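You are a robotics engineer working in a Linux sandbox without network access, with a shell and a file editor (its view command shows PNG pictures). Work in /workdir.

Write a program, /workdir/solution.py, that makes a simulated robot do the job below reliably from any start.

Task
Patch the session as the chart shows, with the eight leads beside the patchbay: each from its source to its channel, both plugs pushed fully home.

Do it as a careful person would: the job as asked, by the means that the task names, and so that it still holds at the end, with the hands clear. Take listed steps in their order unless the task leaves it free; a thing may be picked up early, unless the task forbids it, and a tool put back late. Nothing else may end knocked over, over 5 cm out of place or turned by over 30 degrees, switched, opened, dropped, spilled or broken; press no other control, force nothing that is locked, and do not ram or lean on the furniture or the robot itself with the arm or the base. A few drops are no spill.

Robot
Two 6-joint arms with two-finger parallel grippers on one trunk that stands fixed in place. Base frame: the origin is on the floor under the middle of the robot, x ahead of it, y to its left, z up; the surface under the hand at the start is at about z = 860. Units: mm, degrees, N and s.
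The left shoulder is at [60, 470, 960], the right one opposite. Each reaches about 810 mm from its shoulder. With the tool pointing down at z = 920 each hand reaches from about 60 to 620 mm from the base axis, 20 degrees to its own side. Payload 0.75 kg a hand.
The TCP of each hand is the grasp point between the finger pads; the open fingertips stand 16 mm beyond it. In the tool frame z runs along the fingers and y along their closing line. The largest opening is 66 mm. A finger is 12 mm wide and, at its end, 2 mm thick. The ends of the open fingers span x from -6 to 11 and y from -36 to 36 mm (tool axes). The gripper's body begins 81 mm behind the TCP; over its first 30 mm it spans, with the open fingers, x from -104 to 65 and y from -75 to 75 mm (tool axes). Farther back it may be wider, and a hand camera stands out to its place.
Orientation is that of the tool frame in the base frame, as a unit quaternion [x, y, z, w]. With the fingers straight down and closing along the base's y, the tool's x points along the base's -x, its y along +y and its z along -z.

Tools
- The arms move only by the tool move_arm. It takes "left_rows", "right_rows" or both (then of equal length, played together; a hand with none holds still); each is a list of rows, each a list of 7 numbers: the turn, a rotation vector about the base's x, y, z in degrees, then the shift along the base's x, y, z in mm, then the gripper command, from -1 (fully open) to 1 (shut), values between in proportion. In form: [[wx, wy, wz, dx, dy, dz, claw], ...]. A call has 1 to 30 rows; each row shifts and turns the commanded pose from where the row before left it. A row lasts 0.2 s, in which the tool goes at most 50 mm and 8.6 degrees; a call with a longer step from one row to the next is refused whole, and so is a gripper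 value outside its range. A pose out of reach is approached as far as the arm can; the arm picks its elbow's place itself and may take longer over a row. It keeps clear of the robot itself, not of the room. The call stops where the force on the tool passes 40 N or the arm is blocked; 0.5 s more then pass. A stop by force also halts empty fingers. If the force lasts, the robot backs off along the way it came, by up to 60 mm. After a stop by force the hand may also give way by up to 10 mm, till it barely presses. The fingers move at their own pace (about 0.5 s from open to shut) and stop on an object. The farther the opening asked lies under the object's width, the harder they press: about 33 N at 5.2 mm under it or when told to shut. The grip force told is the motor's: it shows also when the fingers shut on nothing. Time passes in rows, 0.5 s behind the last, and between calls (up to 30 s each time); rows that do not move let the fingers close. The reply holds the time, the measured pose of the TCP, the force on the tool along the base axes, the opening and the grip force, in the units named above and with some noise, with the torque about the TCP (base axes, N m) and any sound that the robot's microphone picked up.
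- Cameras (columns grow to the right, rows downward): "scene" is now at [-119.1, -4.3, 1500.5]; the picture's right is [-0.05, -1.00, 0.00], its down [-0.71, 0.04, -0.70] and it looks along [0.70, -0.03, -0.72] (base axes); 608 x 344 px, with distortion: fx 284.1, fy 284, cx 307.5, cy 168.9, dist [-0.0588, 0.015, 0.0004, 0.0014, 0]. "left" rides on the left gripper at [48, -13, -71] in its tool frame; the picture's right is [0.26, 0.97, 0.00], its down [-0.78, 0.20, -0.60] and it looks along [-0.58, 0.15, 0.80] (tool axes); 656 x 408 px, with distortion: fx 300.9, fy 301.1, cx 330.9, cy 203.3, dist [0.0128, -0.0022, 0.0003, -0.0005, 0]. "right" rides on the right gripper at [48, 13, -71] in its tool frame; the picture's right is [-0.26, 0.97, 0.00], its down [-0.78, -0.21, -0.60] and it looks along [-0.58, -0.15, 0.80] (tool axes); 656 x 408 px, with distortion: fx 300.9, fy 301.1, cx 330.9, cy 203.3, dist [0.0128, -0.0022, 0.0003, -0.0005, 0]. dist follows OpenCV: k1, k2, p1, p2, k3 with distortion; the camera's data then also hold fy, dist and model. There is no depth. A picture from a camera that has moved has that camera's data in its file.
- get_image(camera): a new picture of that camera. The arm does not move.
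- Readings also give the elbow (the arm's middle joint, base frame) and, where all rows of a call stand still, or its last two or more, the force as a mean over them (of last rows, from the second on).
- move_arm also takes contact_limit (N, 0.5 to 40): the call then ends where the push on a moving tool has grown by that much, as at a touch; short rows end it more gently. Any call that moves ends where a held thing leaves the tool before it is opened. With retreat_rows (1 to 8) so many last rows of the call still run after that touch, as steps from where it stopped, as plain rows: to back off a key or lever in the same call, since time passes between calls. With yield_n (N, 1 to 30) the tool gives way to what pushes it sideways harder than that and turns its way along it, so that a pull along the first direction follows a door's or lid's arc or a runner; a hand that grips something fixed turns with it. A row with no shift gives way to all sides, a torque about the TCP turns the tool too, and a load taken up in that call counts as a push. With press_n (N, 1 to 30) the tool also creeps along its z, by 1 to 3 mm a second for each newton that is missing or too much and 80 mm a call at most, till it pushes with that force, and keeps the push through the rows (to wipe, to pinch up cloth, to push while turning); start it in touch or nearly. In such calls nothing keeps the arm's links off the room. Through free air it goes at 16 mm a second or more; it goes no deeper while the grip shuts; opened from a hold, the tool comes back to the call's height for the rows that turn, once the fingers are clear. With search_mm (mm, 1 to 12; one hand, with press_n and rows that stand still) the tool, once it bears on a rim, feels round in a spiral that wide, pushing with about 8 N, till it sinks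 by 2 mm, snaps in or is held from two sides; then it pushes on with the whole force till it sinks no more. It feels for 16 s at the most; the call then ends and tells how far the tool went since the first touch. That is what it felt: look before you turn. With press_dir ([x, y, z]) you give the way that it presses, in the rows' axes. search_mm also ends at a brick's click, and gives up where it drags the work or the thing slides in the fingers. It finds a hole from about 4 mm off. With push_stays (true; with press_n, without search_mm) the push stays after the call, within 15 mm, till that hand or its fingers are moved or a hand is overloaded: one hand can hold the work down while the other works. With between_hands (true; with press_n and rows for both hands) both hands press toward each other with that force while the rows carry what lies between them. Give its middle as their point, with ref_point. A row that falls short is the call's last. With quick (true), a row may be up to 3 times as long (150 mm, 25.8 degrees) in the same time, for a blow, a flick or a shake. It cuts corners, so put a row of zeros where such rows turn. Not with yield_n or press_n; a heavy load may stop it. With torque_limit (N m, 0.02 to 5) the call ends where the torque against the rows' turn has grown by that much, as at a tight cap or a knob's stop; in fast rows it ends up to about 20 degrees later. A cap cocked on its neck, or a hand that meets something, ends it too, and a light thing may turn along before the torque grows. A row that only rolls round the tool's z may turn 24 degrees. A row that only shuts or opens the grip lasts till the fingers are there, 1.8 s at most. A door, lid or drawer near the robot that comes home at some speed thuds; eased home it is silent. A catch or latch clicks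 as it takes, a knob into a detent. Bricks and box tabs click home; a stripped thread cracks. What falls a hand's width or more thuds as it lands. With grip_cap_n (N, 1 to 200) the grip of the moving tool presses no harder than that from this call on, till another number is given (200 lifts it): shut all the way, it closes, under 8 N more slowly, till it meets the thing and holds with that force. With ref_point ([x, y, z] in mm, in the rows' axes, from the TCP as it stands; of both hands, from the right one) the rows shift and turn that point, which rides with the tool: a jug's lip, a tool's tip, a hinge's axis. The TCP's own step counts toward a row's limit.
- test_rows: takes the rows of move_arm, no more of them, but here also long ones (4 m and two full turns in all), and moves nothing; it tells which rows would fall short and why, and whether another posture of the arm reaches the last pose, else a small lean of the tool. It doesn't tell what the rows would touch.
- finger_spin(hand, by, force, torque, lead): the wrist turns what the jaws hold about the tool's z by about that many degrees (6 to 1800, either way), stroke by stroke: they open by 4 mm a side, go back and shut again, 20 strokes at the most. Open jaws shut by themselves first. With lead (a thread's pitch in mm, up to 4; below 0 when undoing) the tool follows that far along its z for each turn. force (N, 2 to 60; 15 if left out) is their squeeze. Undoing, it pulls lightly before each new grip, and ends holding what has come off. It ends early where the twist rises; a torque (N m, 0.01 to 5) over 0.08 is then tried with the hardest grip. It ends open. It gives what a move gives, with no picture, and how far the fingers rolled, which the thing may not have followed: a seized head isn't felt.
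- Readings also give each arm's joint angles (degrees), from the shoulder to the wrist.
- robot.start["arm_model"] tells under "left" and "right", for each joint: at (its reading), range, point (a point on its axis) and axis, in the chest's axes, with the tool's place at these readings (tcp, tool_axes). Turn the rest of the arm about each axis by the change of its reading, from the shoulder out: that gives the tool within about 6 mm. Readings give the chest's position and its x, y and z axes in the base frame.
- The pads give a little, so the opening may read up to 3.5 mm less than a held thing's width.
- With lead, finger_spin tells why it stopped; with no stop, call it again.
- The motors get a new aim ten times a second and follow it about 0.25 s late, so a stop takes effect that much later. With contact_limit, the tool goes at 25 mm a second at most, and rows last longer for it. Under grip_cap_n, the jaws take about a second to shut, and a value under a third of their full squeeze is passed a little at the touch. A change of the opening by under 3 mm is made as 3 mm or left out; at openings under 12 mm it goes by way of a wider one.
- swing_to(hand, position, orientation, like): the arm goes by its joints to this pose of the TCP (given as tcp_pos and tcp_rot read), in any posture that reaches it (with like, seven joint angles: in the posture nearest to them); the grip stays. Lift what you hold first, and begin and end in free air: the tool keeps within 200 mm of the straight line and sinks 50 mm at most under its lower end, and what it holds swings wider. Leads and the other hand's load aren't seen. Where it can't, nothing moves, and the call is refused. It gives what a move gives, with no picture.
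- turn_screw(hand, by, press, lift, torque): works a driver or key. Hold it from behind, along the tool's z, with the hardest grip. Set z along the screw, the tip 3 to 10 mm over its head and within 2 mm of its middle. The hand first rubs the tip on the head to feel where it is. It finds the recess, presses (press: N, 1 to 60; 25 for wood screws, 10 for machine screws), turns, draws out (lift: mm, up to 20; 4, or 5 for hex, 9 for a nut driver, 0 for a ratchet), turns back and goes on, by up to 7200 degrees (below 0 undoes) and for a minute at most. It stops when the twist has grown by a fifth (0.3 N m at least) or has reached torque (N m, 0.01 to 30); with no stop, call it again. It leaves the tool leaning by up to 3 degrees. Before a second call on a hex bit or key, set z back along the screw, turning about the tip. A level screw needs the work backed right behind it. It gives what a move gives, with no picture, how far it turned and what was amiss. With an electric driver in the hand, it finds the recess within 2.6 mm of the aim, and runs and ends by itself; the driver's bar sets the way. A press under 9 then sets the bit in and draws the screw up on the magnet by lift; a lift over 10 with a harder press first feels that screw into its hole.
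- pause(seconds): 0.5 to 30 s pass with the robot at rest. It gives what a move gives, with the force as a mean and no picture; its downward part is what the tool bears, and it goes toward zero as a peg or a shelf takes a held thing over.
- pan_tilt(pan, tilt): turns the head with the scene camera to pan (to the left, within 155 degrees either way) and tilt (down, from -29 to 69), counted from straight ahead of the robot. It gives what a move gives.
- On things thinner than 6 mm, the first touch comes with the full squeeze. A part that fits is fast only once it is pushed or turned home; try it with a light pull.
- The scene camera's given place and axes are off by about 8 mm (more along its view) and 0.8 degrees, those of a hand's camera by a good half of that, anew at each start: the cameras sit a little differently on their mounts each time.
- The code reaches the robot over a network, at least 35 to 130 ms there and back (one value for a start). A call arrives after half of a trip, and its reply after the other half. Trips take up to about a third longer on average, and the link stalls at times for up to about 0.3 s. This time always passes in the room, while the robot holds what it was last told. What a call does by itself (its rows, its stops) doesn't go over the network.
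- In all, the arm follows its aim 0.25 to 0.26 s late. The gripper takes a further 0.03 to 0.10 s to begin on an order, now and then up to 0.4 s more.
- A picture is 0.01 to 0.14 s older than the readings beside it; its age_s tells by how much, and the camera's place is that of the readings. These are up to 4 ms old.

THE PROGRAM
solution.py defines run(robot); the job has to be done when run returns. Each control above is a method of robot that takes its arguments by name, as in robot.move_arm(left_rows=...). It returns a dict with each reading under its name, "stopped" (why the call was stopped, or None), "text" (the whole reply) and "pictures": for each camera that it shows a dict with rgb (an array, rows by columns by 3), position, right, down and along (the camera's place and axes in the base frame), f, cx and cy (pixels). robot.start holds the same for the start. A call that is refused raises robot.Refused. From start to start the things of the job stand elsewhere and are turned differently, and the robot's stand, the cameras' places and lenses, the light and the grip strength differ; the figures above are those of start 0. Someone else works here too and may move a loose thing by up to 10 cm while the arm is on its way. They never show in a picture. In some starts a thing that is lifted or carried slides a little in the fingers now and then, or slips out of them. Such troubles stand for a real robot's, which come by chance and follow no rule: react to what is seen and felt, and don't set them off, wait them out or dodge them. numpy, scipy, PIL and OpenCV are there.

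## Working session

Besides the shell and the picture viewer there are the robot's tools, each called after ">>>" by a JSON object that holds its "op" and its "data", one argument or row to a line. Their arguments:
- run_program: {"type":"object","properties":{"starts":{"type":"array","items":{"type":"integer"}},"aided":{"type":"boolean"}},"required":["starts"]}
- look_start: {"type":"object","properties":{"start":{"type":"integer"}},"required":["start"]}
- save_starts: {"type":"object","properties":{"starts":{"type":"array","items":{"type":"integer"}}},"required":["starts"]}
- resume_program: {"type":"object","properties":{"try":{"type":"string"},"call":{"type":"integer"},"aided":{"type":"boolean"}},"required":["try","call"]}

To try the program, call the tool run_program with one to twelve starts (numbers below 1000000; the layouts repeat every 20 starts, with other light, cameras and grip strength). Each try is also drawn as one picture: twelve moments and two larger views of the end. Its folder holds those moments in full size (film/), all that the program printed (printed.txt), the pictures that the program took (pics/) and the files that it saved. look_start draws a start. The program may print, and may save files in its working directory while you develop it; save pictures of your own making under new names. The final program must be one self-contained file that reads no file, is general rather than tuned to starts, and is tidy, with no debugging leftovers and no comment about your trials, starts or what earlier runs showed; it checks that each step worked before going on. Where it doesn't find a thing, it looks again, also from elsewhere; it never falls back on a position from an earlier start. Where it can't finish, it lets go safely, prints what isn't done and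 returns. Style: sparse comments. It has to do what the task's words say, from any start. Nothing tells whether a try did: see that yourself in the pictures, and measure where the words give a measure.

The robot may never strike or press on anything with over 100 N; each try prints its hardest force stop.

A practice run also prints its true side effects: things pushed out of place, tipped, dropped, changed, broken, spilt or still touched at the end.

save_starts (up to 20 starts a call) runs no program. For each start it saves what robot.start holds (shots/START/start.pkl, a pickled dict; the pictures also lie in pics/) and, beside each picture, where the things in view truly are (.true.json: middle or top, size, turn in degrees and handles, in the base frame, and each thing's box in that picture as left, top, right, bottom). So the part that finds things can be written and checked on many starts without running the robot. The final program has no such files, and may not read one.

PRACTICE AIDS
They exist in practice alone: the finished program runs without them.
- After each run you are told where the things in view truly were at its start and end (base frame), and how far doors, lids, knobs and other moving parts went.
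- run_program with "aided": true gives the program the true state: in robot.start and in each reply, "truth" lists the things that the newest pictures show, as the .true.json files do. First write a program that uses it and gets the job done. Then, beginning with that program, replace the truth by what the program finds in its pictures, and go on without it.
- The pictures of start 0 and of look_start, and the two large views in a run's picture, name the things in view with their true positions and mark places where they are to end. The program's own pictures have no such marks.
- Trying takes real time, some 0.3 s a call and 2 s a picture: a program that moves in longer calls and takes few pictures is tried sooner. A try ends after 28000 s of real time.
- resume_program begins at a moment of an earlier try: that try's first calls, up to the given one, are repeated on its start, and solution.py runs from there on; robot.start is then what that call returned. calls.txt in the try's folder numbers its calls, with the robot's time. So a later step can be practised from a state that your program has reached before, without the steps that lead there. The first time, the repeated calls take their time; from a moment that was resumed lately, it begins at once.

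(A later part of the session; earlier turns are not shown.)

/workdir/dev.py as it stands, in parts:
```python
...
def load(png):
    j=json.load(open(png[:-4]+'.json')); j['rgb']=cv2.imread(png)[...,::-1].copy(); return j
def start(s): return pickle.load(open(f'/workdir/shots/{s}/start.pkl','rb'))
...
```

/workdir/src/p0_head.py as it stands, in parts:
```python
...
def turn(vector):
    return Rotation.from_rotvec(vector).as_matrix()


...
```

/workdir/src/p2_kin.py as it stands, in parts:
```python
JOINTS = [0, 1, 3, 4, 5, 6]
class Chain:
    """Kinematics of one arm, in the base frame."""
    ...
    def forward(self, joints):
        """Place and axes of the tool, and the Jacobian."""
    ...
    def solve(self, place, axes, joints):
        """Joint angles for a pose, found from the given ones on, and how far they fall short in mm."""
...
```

```bash
cd /workdir && sed -n '/grasp/,$p' runs/012_start0/log.txt | grep -v "   look\|tight" | cut -c1-170 | head -75; tail -3 runs/012_start0/log.txt
```

```text
[10 14] grasp 3.93 9.95 30 [80. 10.]
[11 20] mv l 5  [307.6 312.  933.1] F [ 1.  -0.8  3.9] gap 43.9 0.1   
[12 20]    plugs red [(array([-24., 271., -43.]), -164, 0, 0.67)]
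[12 20] grasp 3.93 9.65 30 [80. 10.]
[13 22] mv l 6  [318.6 313.8 876.9] F [ 2.3  0.8 10.9] gap 29.9 0.0   
[13 22] picked at [ 4.7 -0.5 10.5]
[14 23] mv l 1  [318.4 313.6 876.9] F [0.2 0.7 8.5] gap 11.9 32.5   
[15 24] mv l 3  [319.6 312.2 953.7] F [ 1.1  0.8 -6. ] gap 11.9 33.0   
[16 24]    held [ 4.2  0.2 11.8] angle 79.57 side -0.52 q 0.52 tip [-71.  256.5  33.7] [([303.0, 308.0, 944.0], 90), ([317.0, 271.0, 867.0], 88)]
[17 28] mv l 14  [337.5 275.7 918.3] F [-6.4  5.1 -0.7] gap 11.9 33.0   
[18 30] mv l 8 {'grip_cap_n': 10} [341.4 249.7 942. ] F [ 7.2 -4.8  1. ] gap 12.6 9.3   
[19 31] mv l 3 {'grip_cap_n': 200} [339.6 259.4 971.3] F [ 0.2 -1.8 -5.7] gap 11.9 33.1   
[20 31]    held [ 3.2  0.4 11.5] angle 33.04 side 0.78 q 0.63 tip [ -2.7 187.    8.8] [([341.0, 251.0, 949.0], 32), ([319.0, 267.0, 868.0], 82)]
[20 31] == point
[20 31] ===== ('source', 1)
[20 31] stance 20.27 0.0
[21 36] mv l 20  [373.9 183.3 989.3] F [2.  0.2 4. ] gap 11.5 33.2   
[22 36]    held [ 3.2  0.3 11.6] angle 33.28 side 0.23 q 0.58 tip [ 27.2 134.   19. ] [([376.0, 180.0, 965.0], 2), ([332.0, 232.0, 868.0], 82)]
[23 37] mv l 1  [373.3 183.4 981.5] F [ 8.2 -5.5 -0.1] gap 11.5 32.3   
[24 37] T 10 tip [-0.3  0.2 11.6] lean [-0.   0.4] ([377.0, 179.0, 958.0], 1)
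[25 38] mv l 1  [373.7 184.1 971.7] F [2.  0.8 3.9] gap 11.5 32.7   
[26 38] T 3 tip [0.7 0.4 1.8] lean [0.5 0.3] ([377.0, 180.0, 949.0], 2)
[27 40] mv l 2  [373.7 184.2 961.6] F [-0.3 -0.5  4.3] gap 11.9 32.6   
[28 40] T -8 tip [-0.1  0.1 -8.3] lean [-0.4  0.1] ([377.0, 179.0, 939.0], 1)
[29 41] mv l 2  [374.2 183.5 957.5] F [-1.4  2.2  9.7] gap 11.9 32.7   
[30 41] T -17 tip [  0.3  -0.6 -12.4] lean [0.  0.2] ([377.0, 179.0, 934.0], 1)
[31 42] mv l 3  [375.5 182.6 951.9] F [-4.1  0.5 14.7] gap 11.5 33.0   
[32 42] T -26 tip [  1.8  -2.1 -18.1] lean [ 0.6 -0.1] ([378.0, 178.0, 929.0], 1)
[33 43] mv l 1  [375.2 182.8 952. ] F [-3.7  0.9 -0.6] gap 11.5 32.8   
[34 44] mv l 2  [375.1 182.9 952. ] F [-2.4  1.  -0.5] gap 11.5 32.8   
[35 44] T F6 tip [  1.3  -1.5 -18.1] lean [0.2 0.1] ([378.0, 178.0, 929.0], 1)
[36 45] mv l 1  [374.7 183.4 951.8] F [ 7.9 -7.3  6.5] gap 11.5 32.7   
[37 46] mv l 2  [374.1 184.  951.5] F [ 4.8 -5.   4.3] gap 11.9 33.0   
[38 46] T F12 tip [  0.   -0.1 -18.6] lean [-0.3  0.4] ([377.0, 179.0, 928.0], 1)
[39 47] mv l 1  [373.9 183.9 951.2] F [ 5.6 -3.6 12.1] gap 11.9 33.3   
[40 48] mv l 2  [373.8 183.9 951.2] F [ 5.2 -3.7 12.3] gap 11.9 32.9   
[41 48] T F18 tip [  0.    0.1 -18.8] lean [-0.2  0.6] ([377.0, 179.0, 928.0], 1)
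[42 49] mv l 1  [374.  184.2 950.8] F [ 4.4 -6.  16.7] gap 11.5 33.2   
[43 50] mv l 2  [374.  184.3 950.7] F [ 3.9 -6.4 17.5] gap 11.5 33.1   
[44 50] T F24 tip [ -0.1   0.2 -19.2] lean [-0.4  0.5] ([377.0, 179.0, 928.0], 1)
[45 51] mv l 1  [374.  184.1 950.3] F [ 5.8 -3.1 21.6] gap 11.9 32.9   
[46 52] mv l 2  [374.  184.1 950.3] F [ 5.3 -3.2 22. ] gap 11.5 33.0   
[47 52] T F30 tip [ -0.2   0.3 -19.7] lean [-0.2  0.7] ([377.0, 179.0, 927.0], 1)
[48 53] mv l 1  [373.8 184.  950.4] F [ 6.9 -9.  -3.6] gap 11.5 32.9   
[49 53] T rest tip [ -0.2   0.1 -19.6] lean [-0.2  0.4] ([377.0, 179.0, 927.0], 1)
[50 54] mv l 1  [373.7 183.9 954.6] F [ -2.2   2.1 -12.8] gap 11.9 33.4   
[51 54] T pull10 tip [ -0.   0. -15.] lean [0.  0.3] ([377.0, 179.0, 932.0], 1)
[52 54] mv l 1  [374.8 182.8 956.5] F [-0.8 -0.6 -8.1] gap 11.5 32.7   
[53 54] T pull18 tip [  1.   -1.6 -13.2] lean [ 0.3 -0.2] ([377.0, 178.0, 934.0], 1)
[54 56] mv l 4  [374.  183.5 995.8] F [ 0.7  1.8 -5.1] gap 11.5 32.2   
[55 56]    held [ 3.1  0.3 11.6] angle 36.26 side 0.47 q 0.52 tip [ 29.  135.4  26.6] [([377.0, 180.0, 973.0], 2), ([331.0, 233.0, 868.0], 82)]
[55 56] == point
[55 56] ===== ('channel', 2)
[55 56] stance 20.03 0.0
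[56 58] mv l 4  [317.4 142.3 990.6] F [ 0.  -1.2  3.5] gap 11.5 33.1   
[57 58]    held [ 3.1  0.3 11.7] angle 36.9 side 0.72 q 0.47 tip [-29.3  95.1  21.1] [([320.0, 137.0, 967.0], 1), ([336.0, 232.0, 867.0], 90)]
[58 59] mv l 2  [317.2 143.2 979.6] F [2.6 0.  3.3] gap 11.5 32.8   
[59 59] T 10 tip [0.9 0.7 9.9] lean [0.4 1. ] ([320.0, 138.0, 957.0], 1)
[60 60] mv l 1  [315.8 142.8 973.1] F [2.3 0.6 4.5] gap 11.5 33.2   
[61 60] T 3 tip [-0.6  0.1  3.5] lean [0.3 0.8] ([319.0, 137.0, 950.0], 2)
[62 61] mv l 2  [316.4 142.6 961.5] F [2.2 1.4 4.4] gap 11.5 32.9   
[63 61] T -8 tip [ 0.1 -0.1 -8.1] lean [0.4 0.9] ([319.0, 137.0, 939.0], 1)
[64 62] mv l 2  [317.4 142.8 956.9] F [-3.3  1.8  9.6] gap 11.9 32.9   
[65 62] T -17 tip [  0.7  -0.6 -12.8] lean [0.2 0.5] ([320.0, 137.0, 934.0], 1)
[66 64] mv l 3  [318.1 141.9 950.4] F [-2.3  5.9 13.3] gap 11.9 33.3   
[67 64] T -26 tip [  1.4  -1.8 -18.9] lean [0.6 0.1] ([320.0, 136.0, 928.0], 1)
[68 65] mv l 1  [318.1 141.6 950.4] F [-2.   7.2  6.2] gap 11.9 32.2   
[69 66] mv l 2  [318.1 141.6 950.4] F [-2.1  7.3  6. ] gap 11.5 33.1   
[70 66] T F6 tip [  1.5  -1.5 -19. ] lean [0.5 0.7] ([320.0, 136.0, 928.0], 1)
[71 67] mv l 1  [317.3 142.6 950.5] F [ 4.3 -6.7  4.5] gap 11.9 32.5   
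[72 68] mv l 2  [317.3 142.7 950.5] F [ 6.2 -8.9  7.4] gap 11.5 32.8   
[73 68] T F12 tip [  0.5  -0.2 -19.1] lean [0.2 1. ] ([320.0, 137.0, 928.0], 1)
[74 69] mv l 1  [317.4 142.9 950.4] F [ 4.1 -8.2 12.2] gap 11.5 33.4   
[75 70] mv l 2  [317.3 142.9 950.4] F [ 6.9 -8.7 12.4] gap 11.5 33.5   
[76 70] T F18 tip [  0.5  -0.1 -19.2] lean [0.1 0.9] ([320.0, 137.0, 928.0], 1)
[164 124]    held [ 4.1  0.1 11.5] angle 43.27 side 0.32 q 0.39 tip [-31.6  58.8  24.8] [([318.0, 102.0, 971.0], 10), ([337.0, 247.0, 867.0], 90)]
[164 124] == point
[164 124] real 650.06
```

```bash
cd /workdir && cat > sh.py <<'E'
import sys,re
# pairs each truth line with the force of the move before it
last=''
for l in open(f'runs/{sys.argv[1]}/log.txt'):
    if ' mv ' in l: m=re.search(r'F (\[.*?\]) gap \S+ \S+(.*)',l); last=m.group(1)+m.group(2).rstrip(); heard=globals().get('heard','')+m.group(2).strip()
    elif '] T ' in l and not re.search(r'T (10|3) ',l): print(l.split('] T ')[1].strip().replace('.0,',',').replace('.0]',']'),last,heard[:40]); heard=''
    elif '=====' in l or 'held' in l and 'angle' in l: print(l.strip()[:70])
E
python3 sh.py 012_start0 | tail -28; python3 sh.py 012_start12 | head -34;  python3 sh.py 012_start1 | head -32
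```

```text
-8 tip [ 2.7 -2.3 -3.3] lean [0.5 1.6] ([381, 139, 944], 5) [ 2.2 -1.4  6.1] 
-17 tip [  2.4  -1.9 -10.8] lean [0.5 1.3] ([381, 139, 936], 3) [-0.2  3.2  9.6] 
-26 tip [  3.3  -2.9 -11.2] lean [1.1 0.6] ([381, 139, 936], 4) [-5.5  7.4 18.7] 
F6 tip [  2.3  -1.7 -11.3] lean [-0.  2.] ([381, 139, 936], 4) [-2.7  2.1  3.9] 
F12 tip [  0.4   0.5 -13. ] lean [-0.3  2.2] ([380, 141, 934], 1) [ 8.8 -4.9  6.4] 
F18 tip [ -1.1   2.2 -17.8] lean [-0.7  2.7] ([379, 141, 930], 2) [ 3.2 -3.6 15.2] 
F24 tip [ -0.8   2.  -21.6] lean [-0.8  2.7] ([379, 141, 926], 1) [ 1.1  0.3 26.9] 
F30 tip [ -0.8   2.6 -31.9] lean [-1.1  3.5] ([380, 141, 916], 1) [ 8.  -4.9 25.1] snap
rest tip [ -0.2   1.7 -32. ] lean [-0.4  2.4] ([380, 141, 916], 1) [ 7.1 -3.4 -1.8] 
pull10 tip [ -0.2   1.6 -32. ] lean [-0.5  2.3] ([380, 141, 916], 1) [  0.5  -1.4 -19.1] 
pull18 tip [ -0.2   1.6 -31.3] lean [-0.4  2.4] ([380, 141, 917], 1) [  4.   -1.5 -22.3] 
pull26 tip [  0.9   0.  -25.2] lean [0.2 1.5] ([381, 140, 923], 1) [  0.3  -1.1 -24.2] 
[127 101]    held [ 2.4  0.3 11.2] angle 40.27 side 0.25 q 0.53 tip [3
[127 101] ===== ('channel', 3)
[129 103]    held [ 2.5  0.4 11.3] angle 40.54 side 0.23 q 0.5 tip [-2
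-8 tip [-0.   0.1 -8.1] lean [-0.1  0.2] ([320, 100, 939], 1) [0.6 0.2 3.4] pop
-17 tip [  0.   -0.3 -12.3] lean [ 0.2 -0.3] ([319, 100, 935], 1) [0.4 4.  9.7] 
-26 tip [  0.7  -1.8 -18.6] lean [ 0.2 -0.7] ([320, 99, 928], 0) [-2.8  2.  10.8] 
F6 tip [  0.6  -1.6 -18.8] lean [-0.2  0.1] ([320, 99, 928], 1) [-2.   1.8  2.5] 
F12 tip [ -0.1  -0.5 -18.9] lean [-0.2  0.1] ([319, 100, 928], 1) [  6.4 -10.1   6.6] 
F18 tip [ -0.1  -0.4 -19. ] lean [-0.1  0.2] ([319, 100, 928], 1) [ 1.8 -4.2 13. ] 
F24 tip [ -0.   -0.1 -20.1] lean [0.1 0.5] ([319, 100, 927], 1) [ 0.7  2.7 19.7] 
F30 tip [ -0.4   0.6 -25.5] lean [-0.8  0.9] ([319, 100, 922], 1) [ 2.9 -2.8 23.3] 
rest tip [  0.2  -0.1 -25.5] lean [-0.   0.1] ([319, 100, 922], 1) [  7.8 -13.1  -4.7] 
pull10 tip [  0.1  -0.1 -25.4] lean [-0.3  0.2] ([319, 100, 922], 1) [  4.3  -6.4 -23.6] 
pull18 tip [  0.1  -0.1 -25. ] lean [-0.1  0.3] ([319, 100, 922], 1) [  5.3  -3.9 -27.2] 
pull26 tip [ 10.4 -18.3  21.9] lean [ 3.4 -5.9] ([327, 89, 967], 3) [ 0.6  1.2 -4.7] 
[164 124]    held [ 4.1  0.1 11.5] angle 43.27 side 0.32 q 0.39 tip [-
[16 24]    held [ 3.   0.5 12.2] angle 99.83 side 0.76 q 0.56 tip [-39
[20 32]    held [2.6 0.4 9.6] angle 32.74 side 1.11 q 0.61 tip [  0.9 
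[20 32] ===== ('source', 1)
[22 37]    held [2.6 0.2 9.6] angle 32.43 side 0.83 q 0.51 tip [ 29.9 
-8 tip [ 0.1 -0.2 -7.9] lean [ 1.  -0.1] ([328, 109, 939], 2) [ 0.  -1.6  4.9] 
-17 tip [  0.4  -0.6 -13.8] lean [ 1.5 -0.2] ([328, 109, 933], 2) [-1.1  0.8  8.6] 
-26 tip [  1.6  -1.9 -18.8] lean [ 1.6 -0.7] ([329, 109, 928], 1) [-3.   0.2 12.2] 
F6 tip [  1.5  -1.5 -19. ] lean [ 1.  -0.2] ([329, 108, 928], 1) [-3.8  6.6  6. ] 
F12 tip [  1.2  -1.  -19.1] lean [1.2 0.1] ([329, 109, 928], 1) [ 7.  -9.3  7.3] 
F18 tip [  0.7  -0.1 -19.6] lean [1.1 0.2] ([328, 109, 927], 1) [ 5.1 -5.4 12.7] 
F24 tip [  0.5   0.2 -20.4] lean [1.1 0.4] ([328, 109, 926], 1) [ 2.6 -3.1 22.3] 
F30 tip [  0.2   0.6 -25.3] lean [0.6 0.7] ([329, 109, 922], 1) [ 3.8 -7.  25.8] 
rest tip [  0.6   0.2 -25.2] lean [1.1 0.2] ([329, 109, 922], 1) [ 8.3 -9.7 -2.9] 
pull10 tip [  0.4   0.2 -25. ] lean [0.9 0.2] ([328, 110, 922], 1) [  1.8  -5.8 -21.3] 
pull18 tip [ 6.7 -7.7  1.1] lean [ 3.4 -2.9] ([332, 104, 950], 4) [-0.3  1.6 -9.3] 
[55 60]    held [3.  0.1 8.9] angle 33.92 side 1.45 q 0.44 tip [ 30.8 
[55 60] ===== ('channel', 2)
[57 62]    held [3.  0.1 8.9] angle 33.85 side 1.21 q 0.37 tip [-28.8 
-8 tip [ 2.8 -3.8 -2.8] lean [ 1.4 -0.4] ([268, 71, 943], 6) [-0.7 -3.6  5.9] 
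-17 tip [ 3.  -4.6 -8.5] lean [ 1.8 -0.7] ([268, 71, 938], 6) [ 0.3  0.4 11.9] 
-26 tip [ 3.4 -5.3 -8.6] lean [ 2.2 -1.4] ([268, 71, 938], 6) [-4.  11.3 23. ] 
F6 tip [ 2.7 -3.9 -8.6] lean [1.5 0.1] ([268, 71, 938], 6) [0.7 3.6 2.6] 
F12 tip [ -0.3   0.7 -12.5] lean [0.8 0.9] ([266, 74, 934], 1) [  6.6 -10.8   6.6] 
F18 tip [ -0.7   2.2 -15.5] lean [0.8 1.2] ([266, 74, 931], 2) [ 5.5 -6.2 13.6] 
F24 tip [ -0.5   2.3 -25.5] lean [0.4 2. ] ([267, 74, 921], 1) [ 4.7 -6.3 18.7] 
F30 tip [ -0.3   2.  -28.9] lean [0.5 1.5] ([267, 74, 918], 1) [ 3.7 -8.9 24.5] 
rest tip [ -0.    1.6 -29. ] lean [0.8 1.1] ([267, 74, 918], 1) [ 4.2 -6.6 -0.9] 
pull10 tip [ -0.    1.3 -29. ] lean [0.9 0.9] ([267, 74, 918], 1) [  4.2  -4.7 -14.8] 
pull18 tip [  0.2   0.6 -27.1] lean [1.1 0.7] ([267, 74, 920], 1) [  0.5   1.6 -22.1] 
pull26 tip [  0.7  -0.2 -25.1] lean [1.  0.3] ([267, 73, 922], 1) [  0.6  -2.  -23.2] 
pull32 tip [  0.9  -0.3 -24.5] lean [1.1 0.2] ([268, 73, 923], 1) [ -2.4   7.4 -23.4] 
[94 88]    held [ 2.5  0.4 10.9] angle 33.4 side -0.41 q 0.43 tip [-28
[94 88] ===== ('source', 2)
[96 90]    held [ 2.5  0.4 10.9] angle 33.07 side -0.3 q 0.41 tip [33.
[16 25]    held [ 3.8  0.1 12.8] angle 99.27 side -0.14 q 0.61 tip [-2
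[20 32]    held [ 1.9  0.2 11. ] angle 41.47 side 1.08 q 0.62 tip [  0
[20 32] ===== ('source', 1)
[22 38]    held [ 1.9  0.3 11.1] angle 41.72 side 0.34 q 0.46 tip [ 26
-8 tip [ 0.1  0.2 -7. ] lean [0.5 0.3] ([348, 105, 940], 2) [ 0.4 -0.9  3.6] 
-17 tip [  0.5  -0.6 -13.5] lean [ 0.5 -0.4] ([348, 105, 933], 2) [-2.7  1.   7.1] 
-26 tip [  1.1  -1.2 -19.1] lean [ 0.7 -0.4] ([348, 104, 928], 1) [-1.  -0.3  9.8] 
F6 tip [  1.   -1.1 -19.4] lean [0.3 0.3] ([349, 104, 927], 1) [-0.4  5.5  5.4] 
F12 tip [  0.7  -0.6 -19.6] lean [0.2 0.4] ([348, 104, 927], 1) [  9.5 -10.7   5.2] 
F18 tip [  0.5  -0.5 -19.7] lean [-0.   0.2] ([349, 104, 927], 1) [  8.7 -11.7  10.6] 
F24 tip [  0.6  -0.5 -20. ] lean [0.1 0.4] ([348, 104, 927], 1) [  9.9 -10.   18. ] 
F30 tip [  0.4  -0.2 -20.3] lean [-0.   0.4] ([348, 104, 927], 1) [ 5.4 -6.1 18.5] 
rest tip [  0.5  -0.4 -20.5] lean [0.1 0.3] ([348, 104, 927], 1) [ 7.3 -9.2 -5.5] 
pull10 tip [  0.5  -0.3 -20.4] lean [0.2 0.4] ([348, 104, 927], 1) [  7.3  -5.5 -21.7] 
pull18 tip [  9.6 -10.7  12.6] lean [ 3.5 -3.1] ([354, 97, 959], 1) [ 1.3  1.1 -4.8] 
[55 60]    held [ 2.1  0.2 11.2] angle 41.06 side 1.08 q 0.43 tip [ 30
[55 60] ===== ('channel', 2)
[57 62]    held [ 2.3  0.1 10.2] angle 47.87 side 0.43 q 0.5 tip [-32.
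-8 tip [-0.8  0.7 -7.3] lean [-4.1  5.8] ([288, 66, 939], 6) [-1.1 -0.2  4.7] 
-17 tip [-0.4  0.2 -8.1] lean [-3.6  5.4] ([288, 66, 938], 6) [-3.5 10.2 16.1] 
-26 tip [ 0.2 -0.9 -8.4] lean [-2.9  4.6] ([288, 66, 938], 6) [-9.2 19.3 24.7] 
F6 tip [-0.6  0.2 -8.3] lean [-3.7  5.9] ([288, 66, 938], 6) [-4.6  8.4  6.4] 
F12 tip [-0.7  0.3 -8.3] lean [-3.8  5.9] ([288, 66, 938], 6) [-2.9  2.7 16.1] 
F18 tip [-0.7  0.3 -8.4] lean [-3.8  6. ] ([288, 66, 938], 6) [-4.3  7.3 19.2] 
F24 tip [-0.7  0.3 -8.4] lean [-3.7  6.1] ([288, 66, 938], 6) [-0.9  3.6 27.2] 
F30 tip [-0.7  0.4 -8.4] lean [-3.7  6.2] ([288, 66, 938], 6) [-2.   2.9 32. ] 
rest tip [-0.7  0.5 -8.3] lean [-3.7  6.1] ([288, 66, 938], 6) [ 3.7 -4.8 -0.8] 
pull10 tip [ 4.3 -7.9 11.9] lean [-2.2  3.5] ([292, 59, 958], 4) [-0.6 -0.2 -6.5] 
[88 83]    held [ 1.4  0.4 12.6] angle 49.78 side 0.11 q 0.49 tip [-29
[88 83] ===== ('source', 2)
[90 84]    held [ 1.3  0.5 12.6] angle 49.93 side 0.28 q 0.58 tip [28.
-8 tip [ 0.9 -1.3 -4.9] lean [0.8 0.2] ([345, 67, 942], 2) [ 1.1 -1.5  4.2] 
```

```bash
cd /workdir && cat > t15.py <<'E'
from dev import *
np.set_printoptions(precision=2,suppress=True,linewidth=200)
for s in (0,1,12):
    run=f'012_start{s}'; st=pickle.load(open(f'runs/{run}/start.pkl','rb')); h='left'; K=Chain(st['arm_model'][h],np.array(st['chest position']),st['chest axes'])
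    P,A=np.array(st[h+'_tcp_pos']),Rotation.from_quat(st[h+'_tcp_rot']).as_matrix(); X=[];Y=[];N=[]
    for n,k,kw,r in pickle.load(open(f'runs/{run}/calls.pkl','rb')):
        if k!='move_arm' or 'left_rows' not in kw: continue
        for w in kw['left_rows']: P=P+w[3:6]; A=turn(np.radians(w[:3]))@A
        q=K.solve(np.array(r[h+'_tcp_pos']),Rotation.from_quat(r[h+'_tcp_rot']).as_matrix(),np.radians(r[h+'_joint angles'])[JOINTS])[0]
        c=K.solve(P,A,q)[0]; J=K.forward(q)[2]
        tau=-(J[:3].T@np.array(r[h+'_contact_force'])/1000+J[3:].T@np.array(r[h+'_torque']))
        X.append(np.degrees(c-q)); Y.append(tau); N.append(n)
    X,Y,N=np.array(X),np.array(Y),np.array(N); print(run,len(X))
    if s==0:
        for n,x,y in list(zip(N,X,Y))[:24]: print(n,x,y)
    X,Y=X[N>20],Y[N>20]
    for j in range(6):
        k,b=np.polyfit(Y[:,j],X[:,j],1); print('  j',j,'deg/Nm %.3f off %.2f res %.3f'%(k,b,np.std(X[:,j]-k*Y[:,j]-b)),'range',np.percentile(X[:,j],[0,100]),np.percentile(Y[:,j],[0,100]))
E
python3 t15.py; grep -A12 "===== ('channel', 2)" runs/012_start12/log.txt | cut -c1-150
```

```text
012_start0 93
1 [ 0.21 -0.29  1.23 -0.55 -0.84 -0.04] [ 0.05  0.2   2.29 -0.05  1.26 -0.14]
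5 [ 0.67  1.07 -0.86 -0.32 -0.3   0.6 ] [-0.1  -0.69 -2.84  0.33 -1.37  0.1 ]
7 [ 0.96 -0.43  0.79 -1.37 -2.02  0.12] [ 0.58 -1.28 -3.58 -0.12 -1.78 -0.14]
9 [ 0.04 -0.17  0.56 -0.29 -0.53  0.67] [-0.07  0.2   2.68 -0.16  1.55  0.1 ]
11 [ 0.24  1.49  0.05  0.04 -0.79 -0.28] [ 0.05  1.11  1.3  -0.14  0.1  -0.11]
13 [ 0.62  1.87 -0.27 -0.09 -0.81 -0.01] [ 0.71  3.35  2.93 -0.18  0.01 -0.13]
14 [ 0.66  1.84 -0.25 -0.24 -0.88  0.45] [ 0.27  2.5   1.74  0.   -0.26 -0.08]
15 [ 0.5  -0.06 -0.58 -0.28 -0.36  0.58] [ 0.26 -1.71 -1.23  0.37  0.37  0.14]
17 [-0.25  0.89 -0.72  1.13 -1.03 -0.42] [ 0.03 -0.68 -2.94 -0.11 -1.65  0.14]
18 [-0.47 -0.16  0.24  1.86 -1.62 -1.11] [ 0.29  0.29  2.75  0.22  1.5  -0.05]
19 [-0.98 -0.48 -0.2   1.21 -1.08 -1.24] [-0.35 -1.91 -1.18 -0.2   0.35 -0.11]
21 [ 1.01  0.82  0.24 -2.35 -1.39  2.14] [ 0.8   1.52  1.77 -0.04  0.52 -0.21]
23 [ 1.13 -0.26  0.48 -3.59 -1.71  3.72] [ 0.54 -0.44  2.53  0.19  1.44  0.07]
25 [ 1.07  1.06 -0.11 -3.25 -0.83  3.82] [0.77 1.51 1.63 0.2  0.45 0.03]
27 [ 0.54  1.02 -0.1  -3.12 -0.93  3.38] [-0.27  1.67  1.5  -0.1   0.33 -0.01]
29 [ 1.04  1.36  0.45 -3.36 -1.62  3.4 ] [ 0.42  3.75  2.51 -0.09  0.27 -0.17]
31 [ 0.34  1.65  0.53 -3.07 -1.36  3.21] [-0.96  5.85  4.07 -0.28  0.69 -0.08]
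33 [ 0.41  1.1  -0.34 -2.91  0.12  3.19] [-0.87  0.12 -0.85 -0.08 -0.21  0.11]
34 [ 0.41  1.13 -0.36 -2.91  0.12  3.19] [-0.44  0.2  -0.51  0.04 -0.03  0.12]
36 [ 0.55  1.06  1.06 -3.3   0.08  3.69] [-0.02  3.34  6.24 -0.03  3.   -0.02]
37 [ 0.49  1.14  0.96 -3.05 -0.02  3.33] [-0.3   2.41  4.27 -0.03  2.15  0.06]
39 [ 0.87  1.85  1.36 -2.48  0.28  2.89] [0.36 5.41 6.76 0.18 2.63 0.09]
40 [ 0.88  1.82  1.42 -2.58  0.13  2.97] [0.21 5.37 6.64 0.15 2.49 0.09]
42 [ 0.49  2.55  1.7  -2.89  0.81  3.14] [-0.56  7.3   8.63 -0.1   3.18 -0.02]
  j 0 deg/Nm 0.200 off 0.87 res 0.228 range [0.34 1.28] [-0.96  1.22]
  j 1 deg/Nm 0.280 off 0.50 res 0.273 range [-3.02  4.59] [-12.16  13.15]
  j 2 deg/Nm 0.216 off -0.22 res 0.192 range [-2.54  2.28] [-9.85 12.64]
  j 3 deg/Nm -0.438 off -4.19 res 1.209 range [-7.83 -2.15] [-0.28  0.26]
  j 4 deg/Nm 0.539 off -1.14 res 0.513 range [-3.59  1.71] [-3.9   4.57]
  j 5 deg/Nm 3.329 off 4.53 res 1.278 range [2.14 8.45] [-0.21  0.12]
012_start1 79
  j 0 deg/Nm 0.254 off 0.92 res 0.239 range [0.28 1.32] [-0.99  1.4 ]
  j 1 deg/Nm 0.281 off 0.63 res 0.229 range [-1.83  4.8 ] [-9.69 14.92]
  j 2 deg/Nm 0.218 off -0.58 res 0.217 range [-1.62  2.45] [-5.4  12.32]
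  j 3 deg/Nm 7.150 off -10.23 res 16.093 range [-51.66  82.65] [-0.23  0.3 ]
  j 4 deg/Nm 0.577 off -0.59 res 0.680 range [-1.96  2.65] [-1.67  5.15]
  j 5 deg/Nm 0.284 off 10.28 res 16.164 range [-82.7  51.9] [-0.12  0.17]
012_start12 93
  j 0 deg/Nm 0.390 off 0.74 res 0.211 range [0.18 1.23] [-1.02  1.03]
  j 1 deg/Nm 0.276 off 0.36 res 0.292 range [-3.23  3.94] [-11.28  12.74]
  j 2 deg/Nm 0.217 off -0.07 res 0.189 range [-2.81  2.74] [-12.08  13.25]
  j 3 deg/Nm -0.268 off -3.51 res 0.608 range [-5.54 -2.44] [-0.32  0.27]
  j 4 deg/Nm 0.475 off -1.29 res 0.528 range [-3.89  1.42] [-4.84  4.91]
  j 5 deg/Nm 4.504 off 3.75 res 0.643 range [2.34 5.96] [-0.16  0.09]
[55 60] ===== ('channel', 2)
[55 60] stance 17.92 0.0
[56 62] mv l 4  [259.   73.  998.5] F [1.  0.2 4.1] gap 11.8 32.5   
[57 62]    look l [-31.1  98.7  81.7] marks (29, 16) reach 7.0 moved [ 0.4  0.8 -0.1]
[57 62]    held [3.  0.1 8.9] angle 33.85 side 1.21 q 0.37 tip [-28.8  96.9  22.6] [([267.0, 76.0, 969.0], 7), ([287.0, 169.0, 867.0], 86)]
[58 64] mv l 2  [258.7  70.9 985.5] F [ 1.1 -0.1  4.3] gap 11.8 32.7   
[59 64]    look l [-31.3  96.4  68.8] marks (29, 17) reach 5.0 moved [ 0.4 -0.1  0. ]
[59 64] T 10 tip [ 1.  -0.6  9.5] lean [1.2 0.3] ([267.0, 74.0, 956.0], 7)
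[60 65] mv l 1  [257.1  71.8 979.1] F [ 2.5 -0.5  3.7] gap 11.8 33.3   
[61 65]    look l [-32.6  97.3  63. ] marks (30, 17) reach 5.0 moved [-0.1  0.2 -0.1]
[61 65] T 3 tip [-0.5  1.   3.6] lean [0.9 0.9] ([265.0, 75.0, 950.0], 7)
[62 66] mv l 2  [259.8  68.7 973. ] F [-0.7 -3.6  5.9] gap 11.8 33.4   
[63 66]    look l [-29.7  93.8  56.4] marks (30, 15) reach 5.0 moved [0.4 0.1 0.3]
```

```bash
cd /workdir && python3 - <<'E'
from dev import *
for s in (0,1,3,12):
    C=[c for c in pickle.load(open(f'runs/012_start{s}/calls.pkl','rb')) if c[1]=='move_arm']
    print(s)
    for n,k,kw,r in C:
        if n in(13,17,18,21,23,25,56,58,89,91,93,95,97,99) or 'left_rows' in kw and n==C[-1][0]: print('  ',n,r['left_joint angles'],r['left_tcp_pos'],r['left_elbow'])
m=start(0)['arm_model']['left']; print(m)
E
tail -22 runs/012_start3/log.txt | head -12 | cut -c1-180
```

```text
0
   13 [25.6, 4.9, 0.0, 122.1, 9.8, 60.2, 36.9] [318.6, 313.8, 876.9] [137.1, 432.9, 1254.2]
   17 [40.9, 9.3, 0.0, 107.4, -10.4, 74.7, 134.7] [337.5, 275.7, 918.3] [141.1, 400.1, 1246.0]
   18 [37.5, 4.2, 0.0, 108.0, 1.1, 68.3, 127.8] [341.4, 249.7, 942.0] [125.1, 420.1, 1255.0]
   21 [41.1, -3.4, 0.0, 113.2, 4.1, 39.8, -6.2] [373.9, 183.3, 989.3] [90.9, 443.2, 1263.0]
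   23 [42.4, -4.0, 0.0, 116.5, 0.2, 34.4, -2.6] [373.3, 183.4, 981.5] [87.9, 444.1, 1262.9]
   25 [42.5, -3.5, 0.0, 118.0, -0.7, 32.0, -1.8] [373.7, 184.1, 971.7] [90.1, 442.0, 1262.9]
   56 [51.4, -7.3, 0.0, 119.5, 1.6, 31.7, -4.6] [317.4, 142.3, 990.6] [73.2, 454.1, 1265.1]
   58 [51.6, -6.6, 0.0, 121.1, 1.1, 29.1, -4.6] [317.2, 143.2, 979.6] [74.8, 450.9, 1265.1]
   89 [52.1, -7.8, 0.0, 119.4, 0.1, 31.8, -2.3] [315.9, 141.5, 994.7] [70.9, 456.0, 1265.0]
   91 [45.2, -2.3, 0.0, 115.6, 1.4, 26.8, -5.1] [376.2, 147.9, 990.7] [92.9, 436.0, 1262.0]
   93 [45.6, -1.4, 0.0, 117.3, 0.6, 23.5, -4.0] [375.6, 146.4, 978.8] [95.9, 433.0, 1261.1]
   95 [45.6, -0.8, 0.0, 117.8, 1.2, 22.5, -4.6] [375.6, 145.7, 973.0] [99.0, 431.0, 1261.1]
   97 [45.4, 0.1, 0.0, 118.5, 1.0, 20.1, -4.2] [378.7, 144.6, 966.4] [102.0, 427.0, 1260.1]
   99 [45.4, 0.7, 0.0, 119.5, 1.0, 18.2, -4.1] [378.6, 145.5, 958.7] [104.0, 424.9, 1259.2]
   163 [54.8, -3.7, 0.0, 116.7, 0.2, 26.7, -2.3] [316.8, 106.0, 993.9] [83.0, 436.9, 1263.0]
1
   13 [43.5, 11.5, 0.0, 112.3, -7.8, 51.0, 46.7] [354.9, 219.6, 877.4] [146.0, 389.1, 1241.8]
   17 [53.0, 22.1, 0.0, 92.1, -16.3, 89.1, 141.8] [325.4, 211.4, 916.7] [160.8, 336.2, 1216.0]
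   18 [46.6, 10.5, 0.0, 98.8, 0.1, 72.8, 133.8] [327.0, 187.5, 945.5] [138.0, 388.1, 1244.0]
   21 [49.9, -0.4, 0.0, 113.0, 4.2, 30.6, -4.8] [346.8, 117.2, 985.4] [96.9, 426.2, 1260.2]
   23 [51.2, 0.2, 0.0, 115.7, -0.9, 24.5, 0.4] [347.8, 114.1, 974.8] [98.0, 422.9, 1260.1]
   25 [51.3, 0.9, 0.0, 116.4, -1.5, 22.9, 1.0] [347.9, 113.1, 968.1] [100.0, 419.9, 1259.0]
   56 [59.5, -1.8, 0.0, 115.3, 0.4, 27.4, -2.0] [288.5, 81.0, 986.9] [85.1, 427.1, 1262.1]
   58 [59.5, 0.6, 0.0, 115.2, 0.8, 25.3, -1.1] [291.4, 74.2, 973.4] [91.9, 416.0, 1258.9]
   89 [54.0, 1.6, 0.0, 115.3, 0.1, 15.7, -1.2] [343.6, 79.3, 987.5] [100.0, 415.0, 1257.8]
   91 [54.0, 3.4, 0.0, 116.4, 1.1, 12.0, -2.0] [344.7, 75.8, 973.2] [105.0, 407.0, 1256.1]
   93 [54.0, 4.1, 0.0, 117.0, -0.5, 11.2, -0.3] [345.7, 77.5, 965.5] [108.0, 405.1, 1255.2]
   95 [54.1, 4.9, 0.0, 118.0, -0.9, 8.8, -0.5] [345.6, 76.6, 957.9] [110.1, 401.1, 1254.0]
   97 [53.9, 5.5, 0.0, 118.7, 1.3, 7.0, -1.9] [345.8, 76.8, 952.1] [111.9, 398.9, 1253.1]
   99 [54.1, 6.5, 0.0, 119.4, -3.4, 5.0, 2.6] [346.9, 76.2, 944.6] [115.0, 394.9, 1251.0]
   138 [62.0, 6.1, 0.0, 121.5, -8.5, 1.4, 7.2] [287.9, 42.9, 943.1] [103.0, 388.9, 1251.8]
3
   13 [28.4, 13.5, 0.0, 109.5, -6.3, 48.7, 28.1] [427.3, 289.7, 877.5] [172.0, 409.0, 1237.8]
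   17 [39.4, 23.6, 0.0, 90.1, -22.4, 84.5, 128.0] [412.0, 278.8, 914.6] [195.2, 359.3, 1210.9]
   18 [30.8, 14.9, 0.0, 92.2, -1.7, 74.2, 116.5] [420.9, 261.7, 946.3] [176.1, 401.1, 1235.0]
   21 [22.0, 5.0, 0.0, 115.9, 72.3, 40.7, -100.6] [432.9, 185.4, 988.1] [139.0, 437.9, 1254.1]
   23 [22.8, 6.9, 0.0, 118.2, 80.0, 38.0, -109.5] [434.6, 181.4, 970.5] [148.1, 432.9, 1251.0]
   25 [22.5, 7.6, 0.0, 119.1, 82.9, 37.6, -113.1] [435.9, 183.1, 963.7] [150.9, 432.0, 1250.0]
12
   13 [50.0, 5.1, 0.0, 121.5, -9.6, 44.4, 57.6] [308.9, 209.9, 879.3] [115.0, 403.9, 1254.0]
   17 [56.9, 18.3, 0.0, 98.5, -14.6, 82.5, 148.8] [296.0, 199.9, 908.1] [142.1, 344.1, 1225.9]
   18 [50.7, 6.0, 0.0, 105.0, 0.1, 66.0, 140.3] [301.2, 174.8, 944.9] [117.8, 400.0, 1252.0]
   21 [52.9, -1.4, 0.0, 110.2, 3.6, 38.0, -3.2] [322.6, 109.9, 997.3] [92.0, 428.0, 1261.1]
   23 [54.1, -1.5, 0.0, 113.6, 1.3, 32.1, 0.2] [319.6, 107.2, 986.0] [89.8, 428.0, 1261.0]
   25 [54.1, -1.0, 0.0, 114.8, 1.6, 30.3, 0.0] [319.3, 107.0, 978.4] [92.0, 425.9, 1261.0]
   56 [63.2, -3.3, 0.0, 113.9, 0.9, 32.2, 1.1] [259.0, 73.0, 998.5] [78.9, 432.0, 1262.9]
   58 [63.4, -2.1, 0.0, 115.2, 0.6, 29.6, 1.6] [258.7, 70.9, 985.5] [82.0, 426.0, 1262.0]
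   89 [63.3, 0.9, 0.0, 119.0, 0.9, 22.9, 0.9] [259.6, 71.7, 950.6] [88.8, 413.1, 1259.0]
   91 [63.4, 0.8, 0.0, 118.9, -0.2, 22.8, 2.3] [260.0, 71.2, 951.5] [88.8, 413.1, 1259.0]
   93 [63.5, -2.9, 0.0, 113.0, 0.7, 32.9, 0.9] [257.9, 70.1, 999.6] [79.8, 429.9, 1262.8]
   95 [57.0, 2.3, 0.0, 106.1, 0.2, 35.1, 2.0] [318.6, 71.4, 1002.4] [99.1, 410.1, 1257.0]
   97 [57.1, 3.0, 0.0, 108.5, 0.6, 32.2, 1.9] [315.7, 72.5, 985.8] [101.0, 407.0, 1256.9]
   99 [57.1, 3.3, 0.0, 109.5, 0.9, 30.6, 0.9] [314.9, 72.6, 979.0] [101.9, 405.0, 1256.1]
   163 [65.9, 2.9, 0.0, 105.5, 0.2, 35.4, 2.2] [255.1, 34.2, 1000.3] [91.1, 401.9, 1257.2]
{'at': [59.82, 11.25, 0.0, 69.96, -0.01, 99.97, 59.55], 'range': [[-175.0, 175.0], [-104.0, 70.0], [0.0, 0.0], [2.0, 178.0], [-175.0, 175.0], [-105.0, 126.0], [-175.0, 175.0]], 'point': [[60.0, 470.0, -48.0], [60.0, 470.0, 0.0], [60.0, 470.0, 0.0], [118.8, 368.9, 282.6], [218.2, 198.0, 313.2], [267.9, 112.6, 328.5], [266.8, 114.5, 223.7]], 'axis': [[0.0, 0.0, -1.0], [0.8644, 0.5028, 0.0], [0.0, 0.0, 0.0], [0.8644, 0.5028, 0.0], [-0.4968, 0.8543, -0.1528], [0.8644, 0.5028, 0.0002], [0.0102, -0.0179, 0.9998]], 'slides': [False, False, False, False, False, False, False], 'tcp': [265.9, 116.2, 128.7], 'tool_axes': [[-0.9999, 0.0038, 0.0095], [0.004, 0.9998, 0.0179], [-0.0094, 0.0179, -0.9998]]}
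[22 38]    held [-0.9  0.   8. ] angle 58.2 side 0.19 q 0.53 tip [ 25.4 136.3  27.2] [([438.0, 180.0, 973.0], 2), ([433.0, 234.0, 868.0], 82)]
[23 39] mv l 2  [434.6 181.4 970.5] F [1.4 0.  3.8] gap 11.8 33.3   
[24 39]    look l [ 26.  138.4  63.1] marks (11, 1) reach 9.0 moved [-0.2 -0.1  0.1]
[24 39] T 10 tip [-0.9 -1.1  9.3] lean [-0.1 -0. ] ([440.0, 176.0, 956.0], 0)
[25 40] mv l 1  [435.9 183.1 963.7] F [ 0.  -1.1  4.8] gap 11.8 32.6   
[26 40]    look l [ 26.7 140.9  56.4] marks (11, 1) reach 7.0 moved [-0.6  0.2  0.4]
[26 40] T 3 tip [0.4 1.3 2.7] lean [ 0.5 -0.1] ([442.0, 178.0, 949.0], 0)
[26 40] Traceback (most recent call last):
  File "solution.py", line 870, in dev_run
    try: f(dev_job(robot,resume))
         ~^^^^^^^^^^^^^^^^^^^^^^^
  File "solution.py", line 893, in exp
```

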